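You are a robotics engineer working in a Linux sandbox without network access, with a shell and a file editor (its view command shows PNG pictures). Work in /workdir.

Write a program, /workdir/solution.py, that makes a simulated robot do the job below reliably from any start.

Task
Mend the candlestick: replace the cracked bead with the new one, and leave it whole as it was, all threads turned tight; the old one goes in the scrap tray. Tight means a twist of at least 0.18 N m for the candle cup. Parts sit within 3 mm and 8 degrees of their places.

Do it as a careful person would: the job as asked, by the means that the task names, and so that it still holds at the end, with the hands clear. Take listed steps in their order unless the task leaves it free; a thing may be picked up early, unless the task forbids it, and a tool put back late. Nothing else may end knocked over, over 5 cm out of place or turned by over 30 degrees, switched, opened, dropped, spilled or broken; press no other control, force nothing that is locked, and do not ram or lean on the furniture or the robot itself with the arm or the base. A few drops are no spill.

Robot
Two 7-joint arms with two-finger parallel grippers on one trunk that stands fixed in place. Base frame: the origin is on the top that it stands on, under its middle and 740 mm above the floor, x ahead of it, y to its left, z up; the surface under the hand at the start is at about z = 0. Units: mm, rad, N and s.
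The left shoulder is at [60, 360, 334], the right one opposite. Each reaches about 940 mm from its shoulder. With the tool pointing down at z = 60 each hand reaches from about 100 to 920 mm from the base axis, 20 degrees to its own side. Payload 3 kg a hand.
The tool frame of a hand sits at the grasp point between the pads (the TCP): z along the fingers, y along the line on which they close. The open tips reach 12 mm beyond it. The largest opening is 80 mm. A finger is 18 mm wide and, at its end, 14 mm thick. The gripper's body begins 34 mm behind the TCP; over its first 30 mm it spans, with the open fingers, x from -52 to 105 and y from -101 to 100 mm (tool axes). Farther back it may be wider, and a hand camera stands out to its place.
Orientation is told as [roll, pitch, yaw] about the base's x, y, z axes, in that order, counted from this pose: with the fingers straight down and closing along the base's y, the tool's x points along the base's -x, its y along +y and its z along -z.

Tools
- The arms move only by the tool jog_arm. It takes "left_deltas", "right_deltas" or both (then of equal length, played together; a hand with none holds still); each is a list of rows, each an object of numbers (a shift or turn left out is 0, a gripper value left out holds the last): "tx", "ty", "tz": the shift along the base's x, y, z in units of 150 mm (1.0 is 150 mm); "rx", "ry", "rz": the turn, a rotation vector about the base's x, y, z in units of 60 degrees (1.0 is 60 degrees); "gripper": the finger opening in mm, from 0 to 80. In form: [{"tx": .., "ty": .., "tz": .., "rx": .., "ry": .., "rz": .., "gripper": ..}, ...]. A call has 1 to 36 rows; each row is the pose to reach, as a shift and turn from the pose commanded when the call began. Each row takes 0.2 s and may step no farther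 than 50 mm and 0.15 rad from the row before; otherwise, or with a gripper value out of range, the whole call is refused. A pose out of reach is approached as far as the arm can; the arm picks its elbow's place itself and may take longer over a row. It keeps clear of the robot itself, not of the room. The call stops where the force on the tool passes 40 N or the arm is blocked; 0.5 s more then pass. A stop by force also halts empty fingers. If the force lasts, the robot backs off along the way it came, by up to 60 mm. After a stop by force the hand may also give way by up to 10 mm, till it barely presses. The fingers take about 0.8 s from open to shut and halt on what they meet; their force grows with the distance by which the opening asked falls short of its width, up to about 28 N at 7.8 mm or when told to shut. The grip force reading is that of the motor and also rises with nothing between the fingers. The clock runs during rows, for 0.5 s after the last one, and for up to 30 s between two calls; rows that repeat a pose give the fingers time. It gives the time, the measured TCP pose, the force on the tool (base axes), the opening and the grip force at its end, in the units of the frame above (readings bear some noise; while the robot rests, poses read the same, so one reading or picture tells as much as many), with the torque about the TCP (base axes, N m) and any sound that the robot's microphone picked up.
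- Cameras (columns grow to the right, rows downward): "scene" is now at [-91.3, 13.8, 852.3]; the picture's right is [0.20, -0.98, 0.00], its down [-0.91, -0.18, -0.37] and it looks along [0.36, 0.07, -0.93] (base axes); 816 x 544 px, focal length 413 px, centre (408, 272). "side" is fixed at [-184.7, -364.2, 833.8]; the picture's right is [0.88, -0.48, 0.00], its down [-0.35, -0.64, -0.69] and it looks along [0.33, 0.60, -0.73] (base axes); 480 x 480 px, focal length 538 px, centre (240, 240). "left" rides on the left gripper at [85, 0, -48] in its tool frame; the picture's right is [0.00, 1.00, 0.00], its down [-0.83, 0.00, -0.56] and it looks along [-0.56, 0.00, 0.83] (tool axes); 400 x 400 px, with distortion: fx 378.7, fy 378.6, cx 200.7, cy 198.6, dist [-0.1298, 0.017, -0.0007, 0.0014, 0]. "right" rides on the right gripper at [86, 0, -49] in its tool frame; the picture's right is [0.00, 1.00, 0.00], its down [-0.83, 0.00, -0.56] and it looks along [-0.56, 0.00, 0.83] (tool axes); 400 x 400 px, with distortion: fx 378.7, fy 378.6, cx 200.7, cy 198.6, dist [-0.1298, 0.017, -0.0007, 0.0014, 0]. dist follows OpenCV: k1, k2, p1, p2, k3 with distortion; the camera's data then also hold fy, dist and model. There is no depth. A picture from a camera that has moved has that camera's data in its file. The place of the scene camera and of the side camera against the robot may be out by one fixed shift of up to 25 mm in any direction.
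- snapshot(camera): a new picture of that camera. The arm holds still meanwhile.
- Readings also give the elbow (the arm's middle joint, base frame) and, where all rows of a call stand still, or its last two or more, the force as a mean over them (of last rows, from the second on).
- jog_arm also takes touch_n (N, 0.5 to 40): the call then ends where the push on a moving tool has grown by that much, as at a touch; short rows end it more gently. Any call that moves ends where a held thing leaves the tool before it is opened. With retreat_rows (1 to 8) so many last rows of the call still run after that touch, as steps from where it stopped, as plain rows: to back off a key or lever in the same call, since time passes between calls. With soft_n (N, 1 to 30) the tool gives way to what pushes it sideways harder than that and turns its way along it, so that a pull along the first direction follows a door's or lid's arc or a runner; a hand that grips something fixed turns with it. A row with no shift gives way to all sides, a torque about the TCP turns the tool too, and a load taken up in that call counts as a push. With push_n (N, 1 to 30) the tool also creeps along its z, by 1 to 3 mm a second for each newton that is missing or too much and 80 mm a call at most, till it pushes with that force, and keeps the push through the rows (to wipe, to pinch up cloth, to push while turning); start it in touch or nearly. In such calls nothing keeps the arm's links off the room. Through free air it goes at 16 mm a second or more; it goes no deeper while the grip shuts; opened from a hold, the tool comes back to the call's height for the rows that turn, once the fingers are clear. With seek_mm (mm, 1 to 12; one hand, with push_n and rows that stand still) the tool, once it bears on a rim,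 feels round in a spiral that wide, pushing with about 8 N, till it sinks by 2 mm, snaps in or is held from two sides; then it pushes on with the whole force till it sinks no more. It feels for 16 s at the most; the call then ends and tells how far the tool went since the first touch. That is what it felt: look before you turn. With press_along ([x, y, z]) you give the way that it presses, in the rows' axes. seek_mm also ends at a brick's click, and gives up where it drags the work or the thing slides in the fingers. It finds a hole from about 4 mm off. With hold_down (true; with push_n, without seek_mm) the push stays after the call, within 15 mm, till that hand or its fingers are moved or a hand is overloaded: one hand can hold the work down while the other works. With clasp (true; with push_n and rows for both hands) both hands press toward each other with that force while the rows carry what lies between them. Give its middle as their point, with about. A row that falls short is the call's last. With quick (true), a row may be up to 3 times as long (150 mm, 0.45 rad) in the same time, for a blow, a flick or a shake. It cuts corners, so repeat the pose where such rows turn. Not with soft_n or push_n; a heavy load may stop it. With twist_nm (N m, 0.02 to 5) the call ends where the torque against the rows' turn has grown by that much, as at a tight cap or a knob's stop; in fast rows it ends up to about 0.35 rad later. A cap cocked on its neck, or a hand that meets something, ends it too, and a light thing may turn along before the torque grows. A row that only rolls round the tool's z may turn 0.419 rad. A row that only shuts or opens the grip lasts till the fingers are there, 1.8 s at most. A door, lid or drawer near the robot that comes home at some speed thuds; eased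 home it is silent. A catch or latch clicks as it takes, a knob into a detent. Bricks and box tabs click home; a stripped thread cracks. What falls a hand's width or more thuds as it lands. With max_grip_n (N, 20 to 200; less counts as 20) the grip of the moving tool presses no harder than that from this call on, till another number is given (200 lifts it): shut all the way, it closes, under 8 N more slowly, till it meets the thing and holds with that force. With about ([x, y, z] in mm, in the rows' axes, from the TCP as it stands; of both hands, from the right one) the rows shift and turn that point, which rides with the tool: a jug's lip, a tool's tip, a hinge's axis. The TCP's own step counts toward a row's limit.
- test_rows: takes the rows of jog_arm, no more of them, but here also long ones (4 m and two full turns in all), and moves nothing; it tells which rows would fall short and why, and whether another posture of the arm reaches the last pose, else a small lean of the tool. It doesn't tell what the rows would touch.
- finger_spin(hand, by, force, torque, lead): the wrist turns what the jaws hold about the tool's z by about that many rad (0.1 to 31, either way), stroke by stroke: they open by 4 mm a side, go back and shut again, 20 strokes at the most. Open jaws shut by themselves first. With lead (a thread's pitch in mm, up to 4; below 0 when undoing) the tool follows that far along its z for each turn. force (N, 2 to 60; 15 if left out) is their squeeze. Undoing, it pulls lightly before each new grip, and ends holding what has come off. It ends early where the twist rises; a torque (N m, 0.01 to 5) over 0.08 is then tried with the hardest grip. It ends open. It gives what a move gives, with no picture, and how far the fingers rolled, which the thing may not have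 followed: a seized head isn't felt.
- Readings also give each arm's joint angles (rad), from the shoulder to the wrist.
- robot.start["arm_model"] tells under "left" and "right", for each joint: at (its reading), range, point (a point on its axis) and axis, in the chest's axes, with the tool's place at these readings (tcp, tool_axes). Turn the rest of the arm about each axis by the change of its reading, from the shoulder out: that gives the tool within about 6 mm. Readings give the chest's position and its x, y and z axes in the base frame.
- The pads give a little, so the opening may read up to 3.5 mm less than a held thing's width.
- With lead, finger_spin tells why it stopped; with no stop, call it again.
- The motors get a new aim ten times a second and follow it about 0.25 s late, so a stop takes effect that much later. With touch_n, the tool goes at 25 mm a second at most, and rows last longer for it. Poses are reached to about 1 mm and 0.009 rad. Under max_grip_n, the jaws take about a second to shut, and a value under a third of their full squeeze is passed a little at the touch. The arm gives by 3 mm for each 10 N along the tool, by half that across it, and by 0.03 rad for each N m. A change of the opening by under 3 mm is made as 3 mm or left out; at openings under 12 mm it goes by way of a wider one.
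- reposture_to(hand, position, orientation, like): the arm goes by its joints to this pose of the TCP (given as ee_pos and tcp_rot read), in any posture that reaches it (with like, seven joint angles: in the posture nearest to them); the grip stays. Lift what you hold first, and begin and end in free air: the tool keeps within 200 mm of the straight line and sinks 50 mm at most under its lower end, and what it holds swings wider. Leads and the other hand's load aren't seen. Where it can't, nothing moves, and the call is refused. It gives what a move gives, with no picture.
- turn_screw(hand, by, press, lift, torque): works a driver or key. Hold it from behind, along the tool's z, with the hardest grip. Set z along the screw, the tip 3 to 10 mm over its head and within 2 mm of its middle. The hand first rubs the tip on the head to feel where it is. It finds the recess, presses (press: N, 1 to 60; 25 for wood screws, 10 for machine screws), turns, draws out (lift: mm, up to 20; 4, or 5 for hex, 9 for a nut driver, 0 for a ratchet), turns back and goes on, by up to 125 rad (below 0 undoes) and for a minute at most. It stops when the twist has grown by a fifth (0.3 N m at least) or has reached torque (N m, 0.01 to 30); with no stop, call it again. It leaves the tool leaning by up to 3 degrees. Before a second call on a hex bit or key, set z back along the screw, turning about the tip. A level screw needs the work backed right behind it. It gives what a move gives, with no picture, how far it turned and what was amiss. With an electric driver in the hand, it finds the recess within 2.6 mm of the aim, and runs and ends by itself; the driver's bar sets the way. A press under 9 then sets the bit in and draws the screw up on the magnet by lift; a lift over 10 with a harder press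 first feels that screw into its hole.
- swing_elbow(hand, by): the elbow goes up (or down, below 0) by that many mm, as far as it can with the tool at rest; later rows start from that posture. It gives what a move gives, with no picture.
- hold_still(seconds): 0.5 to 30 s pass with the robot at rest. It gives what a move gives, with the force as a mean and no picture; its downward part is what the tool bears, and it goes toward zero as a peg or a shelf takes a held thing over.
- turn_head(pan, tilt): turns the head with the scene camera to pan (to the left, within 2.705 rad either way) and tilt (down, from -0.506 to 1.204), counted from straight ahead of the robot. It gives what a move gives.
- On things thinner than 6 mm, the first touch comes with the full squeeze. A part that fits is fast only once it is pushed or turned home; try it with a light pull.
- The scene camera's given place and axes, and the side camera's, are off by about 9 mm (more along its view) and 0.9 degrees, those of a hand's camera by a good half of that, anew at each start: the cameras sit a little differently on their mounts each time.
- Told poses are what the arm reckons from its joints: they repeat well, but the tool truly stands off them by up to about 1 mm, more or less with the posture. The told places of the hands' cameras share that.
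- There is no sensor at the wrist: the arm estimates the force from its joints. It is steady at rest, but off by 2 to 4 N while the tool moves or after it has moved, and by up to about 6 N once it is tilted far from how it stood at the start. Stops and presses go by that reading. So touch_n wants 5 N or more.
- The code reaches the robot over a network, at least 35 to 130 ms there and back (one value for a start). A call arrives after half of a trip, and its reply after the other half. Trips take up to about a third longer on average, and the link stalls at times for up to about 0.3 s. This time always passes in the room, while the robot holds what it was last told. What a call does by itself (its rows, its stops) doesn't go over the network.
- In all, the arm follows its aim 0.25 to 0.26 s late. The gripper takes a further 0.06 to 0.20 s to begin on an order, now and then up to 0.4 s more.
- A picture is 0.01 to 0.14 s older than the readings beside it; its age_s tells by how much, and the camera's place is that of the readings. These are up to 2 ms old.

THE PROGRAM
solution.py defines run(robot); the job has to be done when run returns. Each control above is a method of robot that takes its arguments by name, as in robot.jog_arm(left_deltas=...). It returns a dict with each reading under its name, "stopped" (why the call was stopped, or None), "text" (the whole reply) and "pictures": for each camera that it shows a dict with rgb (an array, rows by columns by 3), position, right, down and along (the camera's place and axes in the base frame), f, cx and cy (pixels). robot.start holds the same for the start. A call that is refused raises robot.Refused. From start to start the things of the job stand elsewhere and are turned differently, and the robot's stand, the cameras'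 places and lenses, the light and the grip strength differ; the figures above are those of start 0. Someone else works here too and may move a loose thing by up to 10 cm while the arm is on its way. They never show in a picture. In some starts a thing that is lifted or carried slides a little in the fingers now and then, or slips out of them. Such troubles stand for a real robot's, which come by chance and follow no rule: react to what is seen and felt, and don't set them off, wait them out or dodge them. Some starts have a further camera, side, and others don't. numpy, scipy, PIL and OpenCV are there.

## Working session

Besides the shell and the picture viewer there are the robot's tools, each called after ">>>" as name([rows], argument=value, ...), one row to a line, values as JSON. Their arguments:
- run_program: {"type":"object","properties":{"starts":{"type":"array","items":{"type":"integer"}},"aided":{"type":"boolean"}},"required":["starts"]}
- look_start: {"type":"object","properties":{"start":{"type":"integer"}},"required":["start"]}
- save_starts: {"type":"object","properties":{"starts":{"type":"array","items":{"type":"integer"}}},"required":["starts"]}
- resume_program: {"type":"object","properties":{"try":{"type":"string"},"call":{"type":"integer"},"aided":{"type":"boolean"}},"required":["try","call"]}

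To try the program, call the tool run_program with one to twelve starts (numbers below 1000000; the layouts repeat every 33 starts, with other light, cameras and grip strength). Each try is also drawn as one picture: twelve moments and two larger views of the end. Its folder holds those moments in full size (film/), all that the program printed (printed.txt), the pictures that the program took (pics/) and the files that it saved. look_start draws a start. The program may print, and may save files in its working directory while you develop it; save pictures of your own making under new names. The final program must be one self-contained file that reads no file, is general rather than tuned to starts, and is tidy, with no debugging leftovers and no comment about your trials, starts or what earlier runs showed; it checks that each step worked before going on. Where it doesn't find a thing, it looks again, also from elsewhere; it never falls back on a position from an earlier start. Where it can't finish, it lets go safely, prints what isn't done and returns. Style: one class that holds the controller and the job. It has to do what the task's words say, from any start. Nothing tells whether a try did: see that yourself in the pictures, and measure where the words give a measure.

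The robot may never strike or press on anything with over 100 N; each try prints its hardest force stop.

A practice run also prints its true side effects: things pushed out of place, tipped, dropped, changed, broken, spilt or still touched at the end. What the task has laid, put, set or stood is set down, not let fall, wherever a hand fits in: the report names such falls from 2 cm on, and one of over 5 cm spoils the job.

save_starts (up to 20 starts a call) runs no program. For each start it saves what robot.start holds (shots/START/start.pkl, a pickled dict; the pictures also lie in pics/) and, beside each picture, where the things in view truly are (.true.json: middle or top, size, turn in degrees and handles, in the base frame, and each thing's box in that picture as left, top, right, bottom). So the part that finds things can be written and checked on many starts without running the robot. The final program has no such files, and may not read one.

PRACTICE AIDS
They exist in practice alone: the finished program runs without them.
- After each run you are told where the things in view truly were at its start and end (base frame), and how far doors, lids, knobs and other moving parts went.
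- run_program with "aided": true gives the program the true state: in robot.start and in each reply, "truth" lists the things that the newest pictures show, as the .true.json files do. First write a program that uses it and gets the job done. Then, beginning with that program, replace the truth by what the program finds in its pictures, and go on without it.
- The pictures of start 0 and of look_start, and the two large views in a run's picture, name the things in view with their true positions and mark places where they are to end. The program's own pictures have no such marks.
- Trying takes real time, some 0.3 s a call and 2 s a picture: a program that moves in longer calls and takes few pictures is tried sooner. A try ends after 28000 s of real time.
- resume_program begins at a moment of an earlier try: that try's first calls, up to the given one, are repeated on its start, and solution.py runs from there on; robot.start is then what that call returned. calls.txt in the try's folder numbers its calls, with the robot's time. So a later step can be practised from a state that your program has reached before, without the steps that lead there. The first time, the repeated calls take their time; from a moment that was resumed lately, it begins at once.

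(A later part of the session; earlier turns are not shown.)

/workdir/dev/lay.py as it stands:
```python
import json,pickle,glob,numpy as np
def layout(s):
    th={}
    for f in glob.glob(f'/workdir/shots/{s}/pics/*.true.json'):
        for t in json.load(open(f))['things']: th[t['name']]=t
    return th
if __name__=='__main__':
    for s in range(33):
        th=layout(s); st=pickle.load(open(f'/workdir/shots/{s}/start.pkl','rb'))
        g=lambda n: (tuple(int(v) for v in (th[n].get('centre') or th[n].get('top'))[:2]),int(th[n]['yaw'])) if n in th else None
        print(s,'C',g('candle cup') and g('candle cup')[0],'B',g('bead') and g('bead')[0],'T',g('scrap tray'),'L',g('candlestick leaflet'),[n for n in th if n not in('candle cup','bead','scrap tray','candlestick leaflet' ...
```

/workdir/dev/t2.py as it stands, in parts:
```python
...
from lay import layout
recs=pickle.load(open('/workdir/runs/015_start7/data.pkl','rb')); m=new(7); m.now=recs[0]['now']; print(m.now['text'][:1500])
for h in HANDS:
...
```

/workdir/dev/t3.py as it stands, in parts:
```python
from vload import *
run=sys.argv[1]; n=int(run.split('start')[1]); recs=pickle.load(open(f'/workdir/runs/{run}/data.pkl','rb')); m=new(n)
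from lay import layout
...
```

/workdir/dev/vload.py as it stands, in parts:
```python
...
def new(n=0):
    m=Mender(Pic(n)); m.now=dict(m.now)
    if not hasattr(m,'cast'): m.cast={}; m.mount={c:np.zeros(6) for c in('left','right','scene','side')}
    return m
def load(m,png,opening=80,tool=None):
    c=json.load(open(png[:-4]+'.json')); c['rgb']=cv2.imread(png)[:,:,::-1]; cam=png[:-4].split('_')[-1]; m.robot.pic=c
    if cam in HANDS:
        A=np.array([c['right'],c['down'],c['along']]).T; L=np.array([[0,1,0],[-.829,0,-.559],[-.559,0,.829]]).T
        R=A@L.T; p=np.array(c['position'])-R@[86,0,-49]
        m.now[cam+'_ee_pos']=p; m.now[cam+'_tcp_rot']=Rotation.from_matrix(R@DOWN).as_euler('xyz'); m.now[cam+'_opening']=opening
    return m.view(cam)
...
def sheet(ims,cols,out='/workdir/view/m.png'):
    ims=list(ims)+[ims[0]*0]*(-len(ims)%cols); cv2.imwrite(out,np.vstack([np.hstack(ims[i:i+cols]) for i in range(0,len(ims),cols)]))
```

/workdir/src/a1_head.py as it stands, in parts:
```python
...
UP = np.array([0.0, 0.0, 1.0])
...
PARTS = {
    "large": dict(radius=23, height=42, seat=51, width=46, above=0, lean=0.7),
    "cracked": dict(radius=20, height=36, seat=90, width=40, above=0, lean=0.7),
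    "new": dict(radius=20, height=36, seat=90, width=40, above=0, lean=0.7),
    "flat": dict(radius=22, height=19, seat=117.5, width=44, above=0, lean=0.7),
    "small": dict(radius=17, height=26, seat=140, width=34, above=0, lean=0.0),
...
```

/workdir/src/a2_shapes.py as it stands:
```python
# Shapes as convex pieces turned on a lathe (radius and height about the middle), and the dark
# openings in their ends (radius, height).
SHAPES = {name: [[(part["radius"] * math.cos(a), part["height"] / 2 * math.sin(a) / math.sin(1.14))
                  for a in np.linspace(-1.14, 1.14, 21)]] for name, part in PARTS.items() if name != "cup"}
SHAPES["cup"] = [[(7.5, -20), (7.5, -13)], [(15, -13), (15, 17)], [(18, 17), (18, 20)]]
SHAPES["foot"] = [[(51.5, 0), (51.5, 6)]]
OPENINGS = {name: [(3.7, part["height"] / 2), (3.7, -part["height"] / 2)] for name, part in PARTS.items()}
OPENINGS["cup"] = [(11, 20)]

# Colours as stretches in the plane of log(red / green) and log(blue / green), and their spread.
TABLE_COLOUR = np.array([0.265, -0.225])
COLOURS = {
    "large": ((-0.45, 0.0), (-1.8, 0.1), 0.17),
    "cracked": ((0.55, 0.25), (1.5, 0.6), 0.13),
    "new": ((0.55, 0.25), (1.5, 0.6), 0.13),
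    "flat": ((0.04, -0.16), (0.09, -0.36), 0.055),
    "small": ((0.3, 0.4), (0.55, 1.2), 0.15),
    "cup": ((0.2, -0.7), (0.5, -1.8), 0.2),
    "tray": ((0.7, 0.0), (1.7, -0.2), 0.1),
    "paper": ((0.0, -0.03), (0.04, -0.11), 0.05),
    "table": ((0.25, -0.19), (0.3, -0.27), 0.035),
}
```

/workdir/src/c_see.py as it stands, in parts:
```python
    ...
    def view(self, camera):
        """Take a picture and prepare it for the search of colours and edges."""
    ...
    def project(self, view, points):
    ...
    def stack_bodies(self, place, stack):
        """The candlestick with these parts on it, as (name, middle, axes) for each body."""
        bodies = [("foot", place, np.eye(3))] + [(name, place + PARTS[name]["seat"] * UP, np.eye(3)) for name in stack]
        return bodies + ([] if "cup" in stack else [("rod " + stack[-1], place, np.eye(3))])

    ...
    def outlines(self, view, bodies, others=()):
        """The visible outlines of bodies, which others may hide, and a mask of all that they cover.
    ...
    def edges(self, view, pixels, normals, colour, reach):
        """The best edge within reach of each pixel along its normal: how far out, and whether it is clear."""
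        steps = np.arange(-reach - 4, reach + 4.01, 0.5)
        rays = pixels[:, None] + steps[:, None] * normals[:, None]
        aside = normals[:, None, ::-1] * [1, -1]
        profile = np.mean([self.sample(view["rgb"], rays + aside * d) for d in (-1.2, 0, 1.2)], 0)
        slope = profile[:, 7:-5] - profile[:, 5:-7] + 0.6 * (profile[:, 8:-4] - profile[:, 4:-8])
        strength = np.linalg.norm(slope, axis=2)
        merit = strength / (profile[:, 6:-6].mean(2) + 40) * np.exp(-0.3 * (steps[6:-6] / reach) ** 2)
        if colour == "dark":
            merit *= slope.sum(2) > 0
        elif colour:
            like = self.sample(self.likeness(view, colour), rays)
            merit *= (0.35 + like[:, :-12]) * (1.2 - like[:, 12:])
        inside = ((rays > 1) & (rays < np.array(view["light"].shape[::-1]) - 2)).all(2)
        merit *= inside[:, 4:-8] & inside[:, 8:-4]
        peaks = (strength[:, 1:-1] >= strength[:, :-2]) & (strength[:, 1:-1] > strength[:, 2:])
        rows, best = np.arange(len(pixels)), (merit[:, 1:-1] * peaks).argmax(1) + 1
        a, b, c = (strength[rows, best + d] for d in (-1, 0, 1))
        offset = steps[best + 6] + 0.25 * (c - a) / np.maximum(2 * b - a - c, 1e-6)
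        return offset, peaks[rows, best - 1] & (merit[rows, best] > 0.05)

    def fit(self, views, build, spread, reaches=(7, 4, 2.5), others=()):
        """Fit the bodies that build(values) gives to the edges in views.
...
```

View /workdir/view/m2.png

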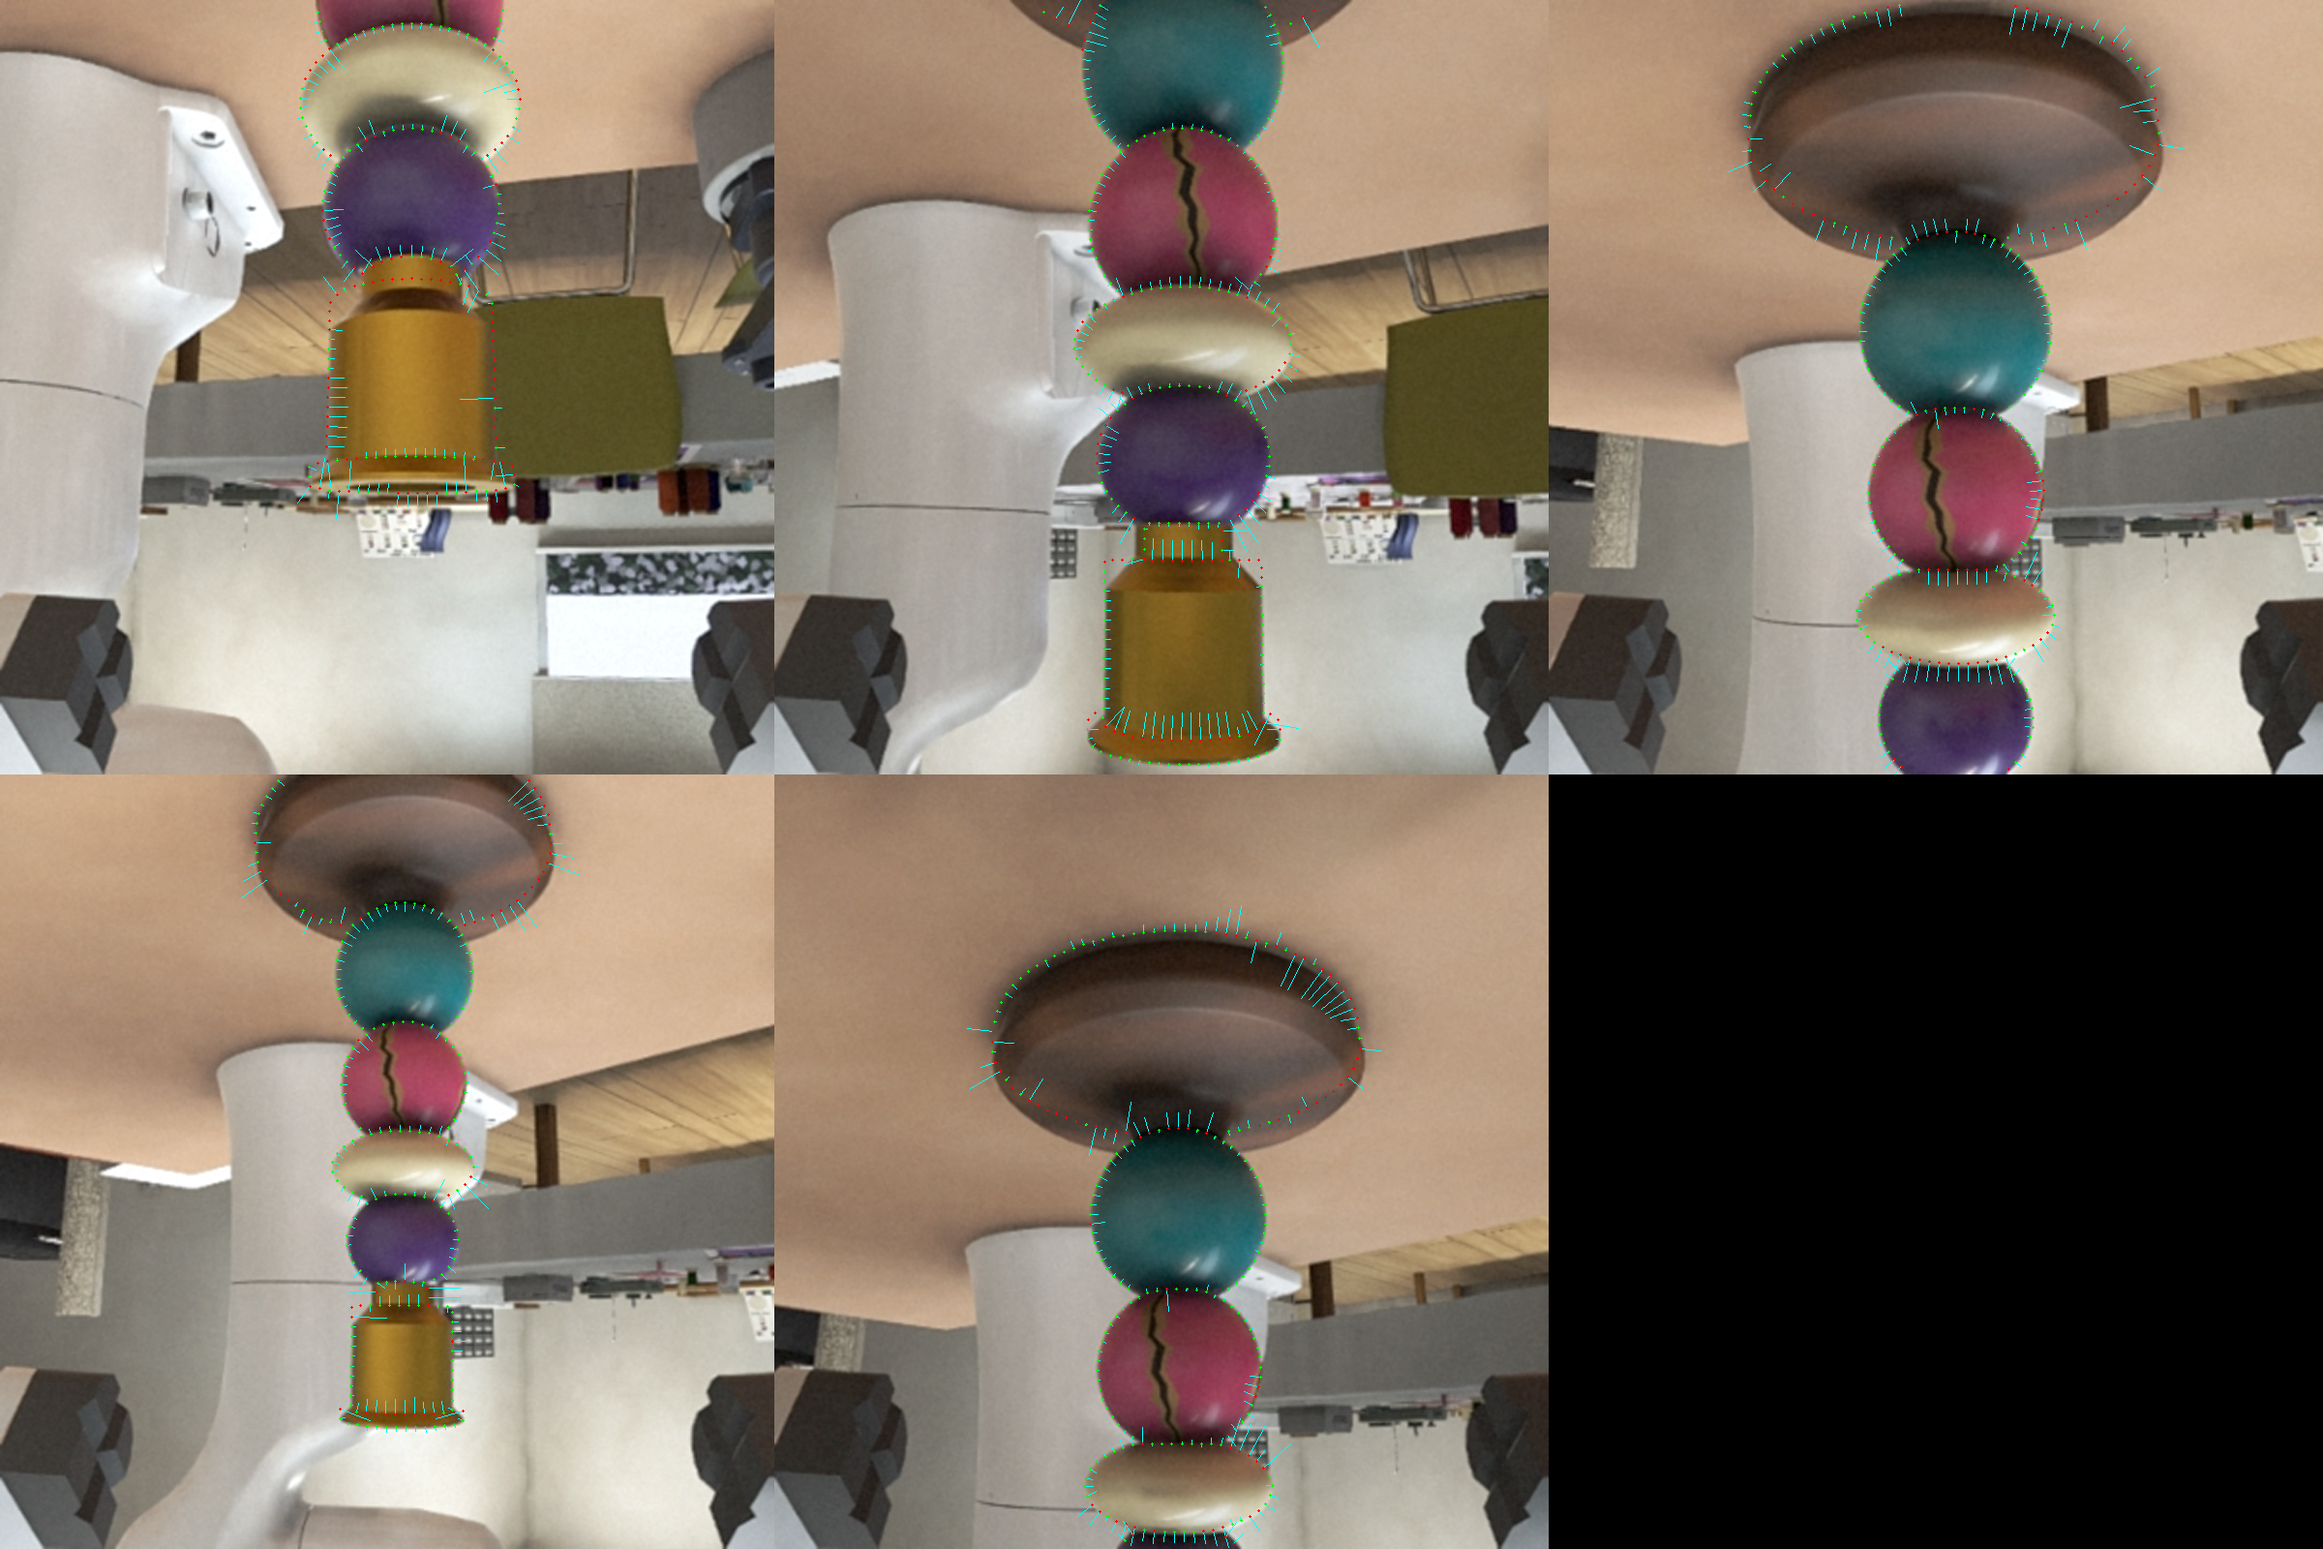

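```bash
cd /workdir; cat > dev/t4.py <<'E'
from vload import *
from lay import layout
P0=dict(fr=52,fh=9,fr2=47,fh2=16,neck=8.5,nz=-13.5,br=15,bz=-7.5,bz2=16,tr=18,tz=18.5,top=20,bore=11,cupz=0,
  large_r=23,large_a=1.14,large_h=21,large_z=0,cracked_r=20,cracked_a=1.14,cracked_h=18,cracked_z=0,flat_r=22,flat_a=1.14,flat_h=9.5,flat_z=0,small_r=17,small_a=1.14,small_h=13,small_z=0)
def shapes(p):
    S={n:[[(p[n+'_r']*math.cos(a),p[n+'_z']+p[n+'_h']*math.sin(a)/math.sin(p[n+'_a'])) for a in np.linspace(-p[n+'_a'],p[n+'_a'],21)]] for n in('large','cracked','flat','small')}
    S['cup']=[[(p['neck'],-20+p['cupz']),(p['neck'],p['nz'])],[(p['neck'],p['nz']),(p['br'],p['bz']),(p['br'],p['bz2'])],[(p['br'],p['bz2']),(p['tr'],p['tz']),(p['tr'],p['top'])]]
    S['foot']=[[(p['fr'],0),(p['fr'],p['fh']),(p['fr2'],p['fh2'])]]
    return S
sets=[]
for run in ('015_start22','015_start7'):
    n=int(run.split('start')[1]); recs=pickle.load(open(f'/workdir/runs/{run}/data.pkl','rb')); m=new(n); S=np.array([*layout(n)['candle cup']['centre'][:2],0.]); views=[]
    for r in recs:
        if r['tag']=='stick': m.now=r['now']; m.robot.pic=r['pic']; views.append(m.view(r['cam']))
    sets.append((m,S,views))
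p=dict(P0); keys=list(p); ang=np.arange(96)*np.pi/48; circ=np.stack([np.cos(ang),np.sin(ang),0*ang],1)
for it in range(3):
    SHAPES.update(shapes(p)); OPENINGS['cup']=[(p['bore'],p['top'])]; obs=[]
    for m,S,views in sets:
        def build(x):
            m.mount['right']=x[:6].copy(); B=m.stack_bodies(S+[*x[6:8],0],m.stack)
            return [B[0]]+[(nm,c+[*x[8+2*i:10+2*i],0],a) for i,(nm,c,a) in enumerate(B[1:])]
        x,sup=m.fit(views,build,np.r_[[5]*3,[.01]*3,5,5,[.4]*10],reaches=(24,12,6,3)); B0=build(x); print(x.round(2),x[3:6].round(4))
        for v in views:
            bv=lambda y:[(nm,c+y[:3],a) for nm,c,a in B0]
            y,sup=m.fit([v],bv,np.ones(3),reaches=(3,2.5)); B=bv(y)
            if it==2: print('  view shift',y.round(2),(sup[:,1]/sup[:,0].clip(1)).round(2))
            for i,pts,nn,col in m.outlines(v,B)[0]:
                nm=B[i][0]; uv=m.project(v,B[i][1]+pts); off,ok=m.edges(v,uv,nn,col,3)
                if nm=='cup':
                    k=-1 if col=='dark' else min(range(3),key=lambda k:abs(np.mean(SHAPES['cup'][k],0)[1]-pts[:,2].mean()))
                else: k=0 if col!='dark' or nm=='foot' else None
                if k is not None and ok.any(): obs.append((m,v,nm,k,B[i][1],nn[ok],((uv*nn).sum(1)+off)[ok],len(obs)))
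    def res(z):
        q=dict(zip(keys,z)); Sh=shapes(q); out=[]
        for m,v,nm,k,c,nn,e,_ in obs:
            pc=[(q['bore'],q['top'])] if k==-1 else Sh[nm][k]
            X=np.concatenate([r*circ+h*UP for r,h in pc]); out.append((m.project(v,c+X)@nn.T).max(0)-e)
        return np.r_[np.concatenate(out),(z-np.array(list(P0.values())))*0.3]
    r=least_squares(res,np.array(list(p.values()),float),loss='cauchy',f_scale=.5,max_nfev=6,diff_step=None); p=dict(zip(keys,r.x)); print({k:round(float(v),2) for k,v in p.items()},np.median(abs(r.fun)),flush=True)
E
cd dev; time python3 t4.py
```

```text
[-3.35  3.41  1.46 -0.   -0.   -0.   -1.09  0.33 -0.07 -0.02 -0.06 -0.14
  0.26 -0.14  0.11 -0.19  0.16 -0.16] [-0.0006 -0.0025 -0.0045]
[-0.24  1.62  2.36  0.    0.    0.   -0.37  0.56  0.01  0.13 -0.19 -0.03
  0.16 -0.09 -0.2  -0.16 -0.12 -0.2 ] [0.005  0.0012 0.0041]
{'fr': 51.83, 'fh': 9.72, 'fr2': 47.54, 'fh2': 15.82, 'neck': 9.1, 'nz': -13.71, 'br': 14.87, 'bz': -8.28, 'bz2': 16.13, 'tr': 17.96, 'tz': 19.88, 'top': 20.03, 'bore': 11.27, 'cupz': 0.14, 'large_r': 22.85, 'large_a': 1.15, 'large_h': 20.95, 'large_z': -0.11, 'cracked_r': 20.0, 'cracked_a': 1.13, 'cracked_h': 17.99, 'cracked_z': -0.05, 'flat_r': 22.02, 'flat_a': 1.02, 'flat_h': 9.53, 'flat_z': 0.17, 'small_r': 16.78, 'small_a': 1.0, 'small_h': 12.85, 'small_z': 0.24} 0.2662348438948072
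[-3.35  3.38  1.47 -0.   -0.   -0.   -1.05  0.3  -0.13 -0.04 -0.18 -0.05
  0.13 -0.13  0.09 -0.19  0.14 -0.1 ] [-0.0009 -0.0025 -0.0041]
[-0.29  1.6   2.31  0.    0.    0.   -0.33  0.57 -0.07  0.06 -0.22 -0.01
  0.08 -0.12 -0.14 -0.18 -0.11 -0.18] [0.0046 0.0014 0.0038]
{'fr': 51.52, 'fh': 11.31, 'fr2': 47.12, 'fh2': 16.08, 'neck': 9.29, 'nz': -13.73, 'br': 14.85, 'bz': -8.29, 'bz2': 16.18, 'tr': 17.94, 'tz': 20.03, 'top': 20.04, 'bore': 11.27, 'cupz': 0.1, 'large_r': 22.82, 'large_a': 1.15, 'large_h': 20.94, 'large_z': -0.06, 'cracked_r': 20.0, 'cracked_a': 1.11, 'cracked_h': 17.91, 'cracked_z': -0.05, 'flat_r': 22.01, 'flat_a': 1.0, 'flat_h': 9.51, 'flat_z': 0.16, 'small_r': 16.75, 'small_a': 0.98, 'small_h': 12.84, 'small_z': 0.27} 0.23395033216371175
[-3.36  3.32  1.52 -0.   -0.   -0.   -0.97  0.32 -0.2  -0.05 -0.29 -0.02
  0.02 -0.12  0.02 -0.21  0.06 -0.11] [-0.0014 -0.0025 -0.0041]
  view shift [-0.13  0.24 -0.13] [0.73 0.96 1.   1.   1.   0.99]
  view shift [ 0.15  0.01 -0.2 ] [0.77 1.   0.95 1.   1.   0.99]
  view shift [ 0.08 -0.12  0.31] [0.73 1.   0.89 0.93 0.96 0.99]
  view shift [0.22 0.   0.55] [0.96 0.   0.   1.   0.   0.91]
  view shift [0.25 0.06 0.57] [1.   1.   0.   1.   1.   0.93]
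  view shift [0.12 0.23 0.72] [1.  1.  0.  1.  1.  0.9]
  view shift [-0.41 -0.12  0.19] [0.   0.   1.   0.93 0.86 0.7 ]
  view shift [-0.36 -0.02  0.04] [1.   0.94 1.   0.93 0.98 0.97]
  view shift [-0.05  0.25  0.29] [0.73 0.92 0.89 0.88 1.   0.  ]
  view shift [-0.42  0.25  0.19] [0.81 1.   1.   0.78 0.96 0.97]
  view shift [ 0.11 -0.23  0.02] [0.87 0.87 0.86 0.85 1.   0.  ]
[-0.3   1.54  2.36  0.    0.    0.   -0.3   0.56 -0.09  0.08 -0.24  0.
  0.04 -0.09 -0.16 -0.18 -0.13 -0.16] [0.0042 0.0015 0.0037]
  view shift [-0.06 -0.11 -0.32] [0.8  1.   0.94 0.97 1.   0.99]
  view shift [ 0.2   0.08 -0.11] [0.74 1.   0.89 1.   1.   0.93]
  view shift [0.12 0.04 0.11] [0.7  1.   1.   1.   0.76 0.95]
  view shift [0.15 0.07 0.67] [0.96 0.   0.   1.   0.   0.92]
  view shift [ 0.18 -0.07  0.64] [1.   1.   0.   1.   1.   0.93]
  view shift [0.08 0.1  0.65] [1.   1.   0.   0.96 1.   0.91]
  view shift [-0.3   0.05 -0.08] [0.   0.   1.   0.91 0.69 0.86]
  view shift [-0.32 -0.44 -0.39] [1.   0.94 0.91 0.95 0.95 0.95]
  view shift [-0.06 -1.14 -0.08] [0.82 0.92 0.91 0.92 1.   0.  ]
  view shift [-0.55  0.47  0.04] [0.73 1.   1.   0.74 0.96 0.98]
  view shift [-0.11 -0.    0.31] [0.84 0.81 0.91 0.89 0.   0.  ]
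{'fr': 51.37, 'fh': 11.88, 'fr2': 46.61, 'fh2': 16.43, 'neck': 9.31, 'nz': -13.75, 'br': 14.85, 'bz': -8.23, 'bz2': 16.19, 'tr': 17.92, 'tz': 19.97, 'top': 20.07, 'bore': 11.26, 'cupz': 0.08, 'large_r': 22.8, 'large_a': 1.15, 'large_h': 20.92, 'large_z': -0.02, 'cracked_r': 19.98, 'cracked_a': 1.11, 'cracked_h': 17.91, 'cracked_z': -0.05, 'flat_r': 21.99, 'flat_a': 0.99, 'flat_h': 9.49, 'flat_z': 0.13, 'small_r': 16.72, 'small_a': 0.95, 'small_h': 12.76, 'small_z': 0.24} 0.2263970120450267
real	0m29.756s
user	0m43.103s
sys	0m0.200s
```

```bash
cd /workdir; cp src/c_see.py /tmp/c_see.bak; python3 - <<'E'
s=open('src/c_see.py').read()
s=s.replace("""for d in (-1.2, 0, 1.2)], 0)
""","""for d in (-1.2, 0, 1.2)], 0)
        profile = 255 * (profile / 255) ** 2
""").replace("(profile[:, 6:-6].mean(2) + 40)","(2 * profile[:, 6:-6].mean(2) + 25)")
open('src/c_see.py','w').write(s)
s=open('dev/t4.py').read()
s=s.replace("fr=52,fh=9,fr2=47,fh2=16,neck=8.5,nz=-13.5,br=15,bz=-7.5,bz2=16,tr=18,tz=18.5","fr=52,fh=12,fr2=47,fh2=16,neck=9.3,nz=-13.7,br=15,bz=-8.2,bz2=16,tr=18,tz=19.5").replace("flat_a=1.14","flat_a=1.0").replace("small_a=1.14","small_a=1.0")
open('dev/t4.py','w').write(s)
E
cd dev; python3 t4.py | tail -27
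```

```text
[-3.33  3.37  1.41 -0.   -0.   -0.   -0.91  0.19 -0.19  0.02 -0.28  0.07
 -0.03 -0.01 -0.1  -0.    0.01 -0.01] [-0.0005 -0.0026 -0.0042]
  view shift [-0.12  0.26 -0.14] [0.81 0.96 1.   1.   1.   0.98]
  view shift [ 0.19  0.07 -0.23] [0.81 1.   0.89 1.   1.   0.97]
  view shift [ 0.07 -0.09  0.32] [0.69 1.   0.84 0.97 0.96 1.  ]
  view shift [ 0.15 -0.03  0.31] [0.94 0.   0.   1.   0.   0.9 ]
  view shift [0.21 0.03 0.37] [1.   0.9  0.   1.   1.   0.92]
  view shift [0.08 0.21 0.56] [1.   0.83 0.   1.   0.92 0.9 ]
  view shift [-0.41 -0.09  0.22] [0.   0.   1.   0.95 0.9  0.69]
  view shift [-0.33 -0.03  0.11] [1.   0.91 1.   0.95 0.98 0.92]
  view shift [0.07 0.12 0.22] [0.77 0.88 0.82 0.94 1.   0.  ]
  view shift [-0.33  0.17  0.21] [0.84 1.   1.   0.81 0.88 0.94]
  view shift [ 0.27 -0.4  -0.01] [0.86 0.83 0.86 0.87 1.   0.  ]
[-0.28  1.54  2.25  0.    0.    0.   -0.25  0.51 -0.11  0.08 -0.25  0.02
 -0.05 -0.05 -0.19 -0.15 -0.2  -0.14] [0.0048 0.0013 0.004 ]
  view shift [-0.07 -0.04 -0.24] [0.8  1.   0.95 0.97 1.   1.  ]
  view shift [ 0.26  0.12 -0.09] [0.8  0.96 0.89 1.   1.   0.94]
  view shift [0.16 0.01 0.22] [0.69 1.   1.   1.   0.77 0.96]
  view shift [0.08 0.03 0.39] [0.98 0.   0.   0.93 0.   0.92]
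  view shift [ 0.15 -0.09  0.4 ] [1.   1.   0.   1.   1.   0.93]
  view shift [0.03 0.12 0.61] [1.   0.89 0.   1.   1.   0.91]
  view shift [-0.34  0.1  -0.09] [0.   0.   1.   0.95 0.88 0.89]
  view shift [-0.32 -0.41 -0.33] [1.   0.89 0.89 0.93 0.9  0.94]
  view shift [ 0.01 -0.77 -0.18] [0.76 0.9  0.84 0.92 1.   0.  ]
  view shift [-0.46  0.33  0.11] [0.71 1.   0.97 0.74 0.85 0.91]
  view shift [-0.05 -0.21  0.25] [0.82 0.81 0.84 0.89 0.   0.  ]
{'fr': 51.66, 'fh': 11.5, 'fr2': 47.1, 'fh2': 16.31, 'neck': 9.48, 'nz': -13.96, 'br': 14.96, 'bz': -8.08, 'bz2': 16.07, 'tr': 17.94, 'tz': 19.91, 'top': 20.01, 'bore': 11.4, 'cupz': 0.12, 'large_r': 22.93, 'large_a': 1.18, 'large_h': 21.27, 'large_z': 0.01, 'cracked_r': 20.03, 'cracked_a': 1.1, 'cracked_h': 17.87, 'cracked_z': 0.01, 'flat_r': 21.96, 'flat_a': 0.96, 'flat_h': 9.27, 'flat_z': 0.03, 'small_r': 16.88, 'small_a': 0.93, 'small_h': 12.75, 'small_z': 0.02} 0.20110093541433827
```

```bash
cd /workdir; python3 - <<'E'
s=open('src/a2_shapes.py').read()
a=s.index('SHAPES = {'); b=s.index('OPENINGS = {')
s=s[:a]+'''SHAPES = {name: [[(PARTS[name]["radius"] * math.cos(a), PARTS[name]["height"] / 2 * math.sin(a) / math.sin(arc))
                  for a in np.linspace(-arc, arc, 21)]]
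          for name, arc in dict(large=1.15, cracked=1.12, new=1.12, flat=1.0, small=0.96).items()}
SHAPES["cup"] = [[(9.5, -20), (9.5, -14)], [(9.5, -14), (15, -8), (15, 16)], [(15, 16), (18, 20)]]
SHAPES["foot"] = [[(51, 0), (52, 2), (52, 11), (47, 16)]]
'''+s[b:].replace("(11, 20)","(11.5, 20)")
open('src/a2_shapes.py','w').write(s)
E
cat > dev/t5.py <<'E'
from vload import *
recs=pickle.load(open('/workdir/runs/015_start7/data.pkl','rb')); m=new(7); m.mount['right']=np.array([-0.28,1.54,2.25,0.0048,0.0013,0.004])
ims=[]
PR=[(0,0,0,0,0,55,0,50),(0,0,0,0,0,40,50,95),(-21,0,0,93,21,6,92,118)] if len(sys.argv)<2 else eval(sys.argv[1])
for r in recs:
    if r['tag']=='mast':
        m.now=r['now']; m.robot.pic=r['pic']; v=m.view('right'); k=1.5
        im=cv2.resize(np.ascontiguousarray((255*(v['rgb'][:,:,::-1]/255)**.6).astype(np.uint8)),None,fx=k,fy=k)
        for x,y,yaw,a,b,rr,z0,z1 in PR:
            t=np.arange(65)*np.pi/32+1e-3; ring=np.c_[x+a*np.sign(np.cos(t))+rr*np.cos(t),y+b*np.sign(np.sin(t))+rr*np.sin(t)]
            ring=np.concatenate([np.linspace(ring[i],ring[i+1],8) for i in range(64)])
            for z in (z0,z1): cv2.polylines(im,[((m.project(v,np.c_[ring,np.full(len(ring),z)])+.5)*k).astype(np.int32)],False,(0,255,0) if z==z1 else (0,200,255),1)
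        ims.append(im)
sheet(ims[:6],3)
E
cd dev; python3 t5.py
```

```text
(no output)
```

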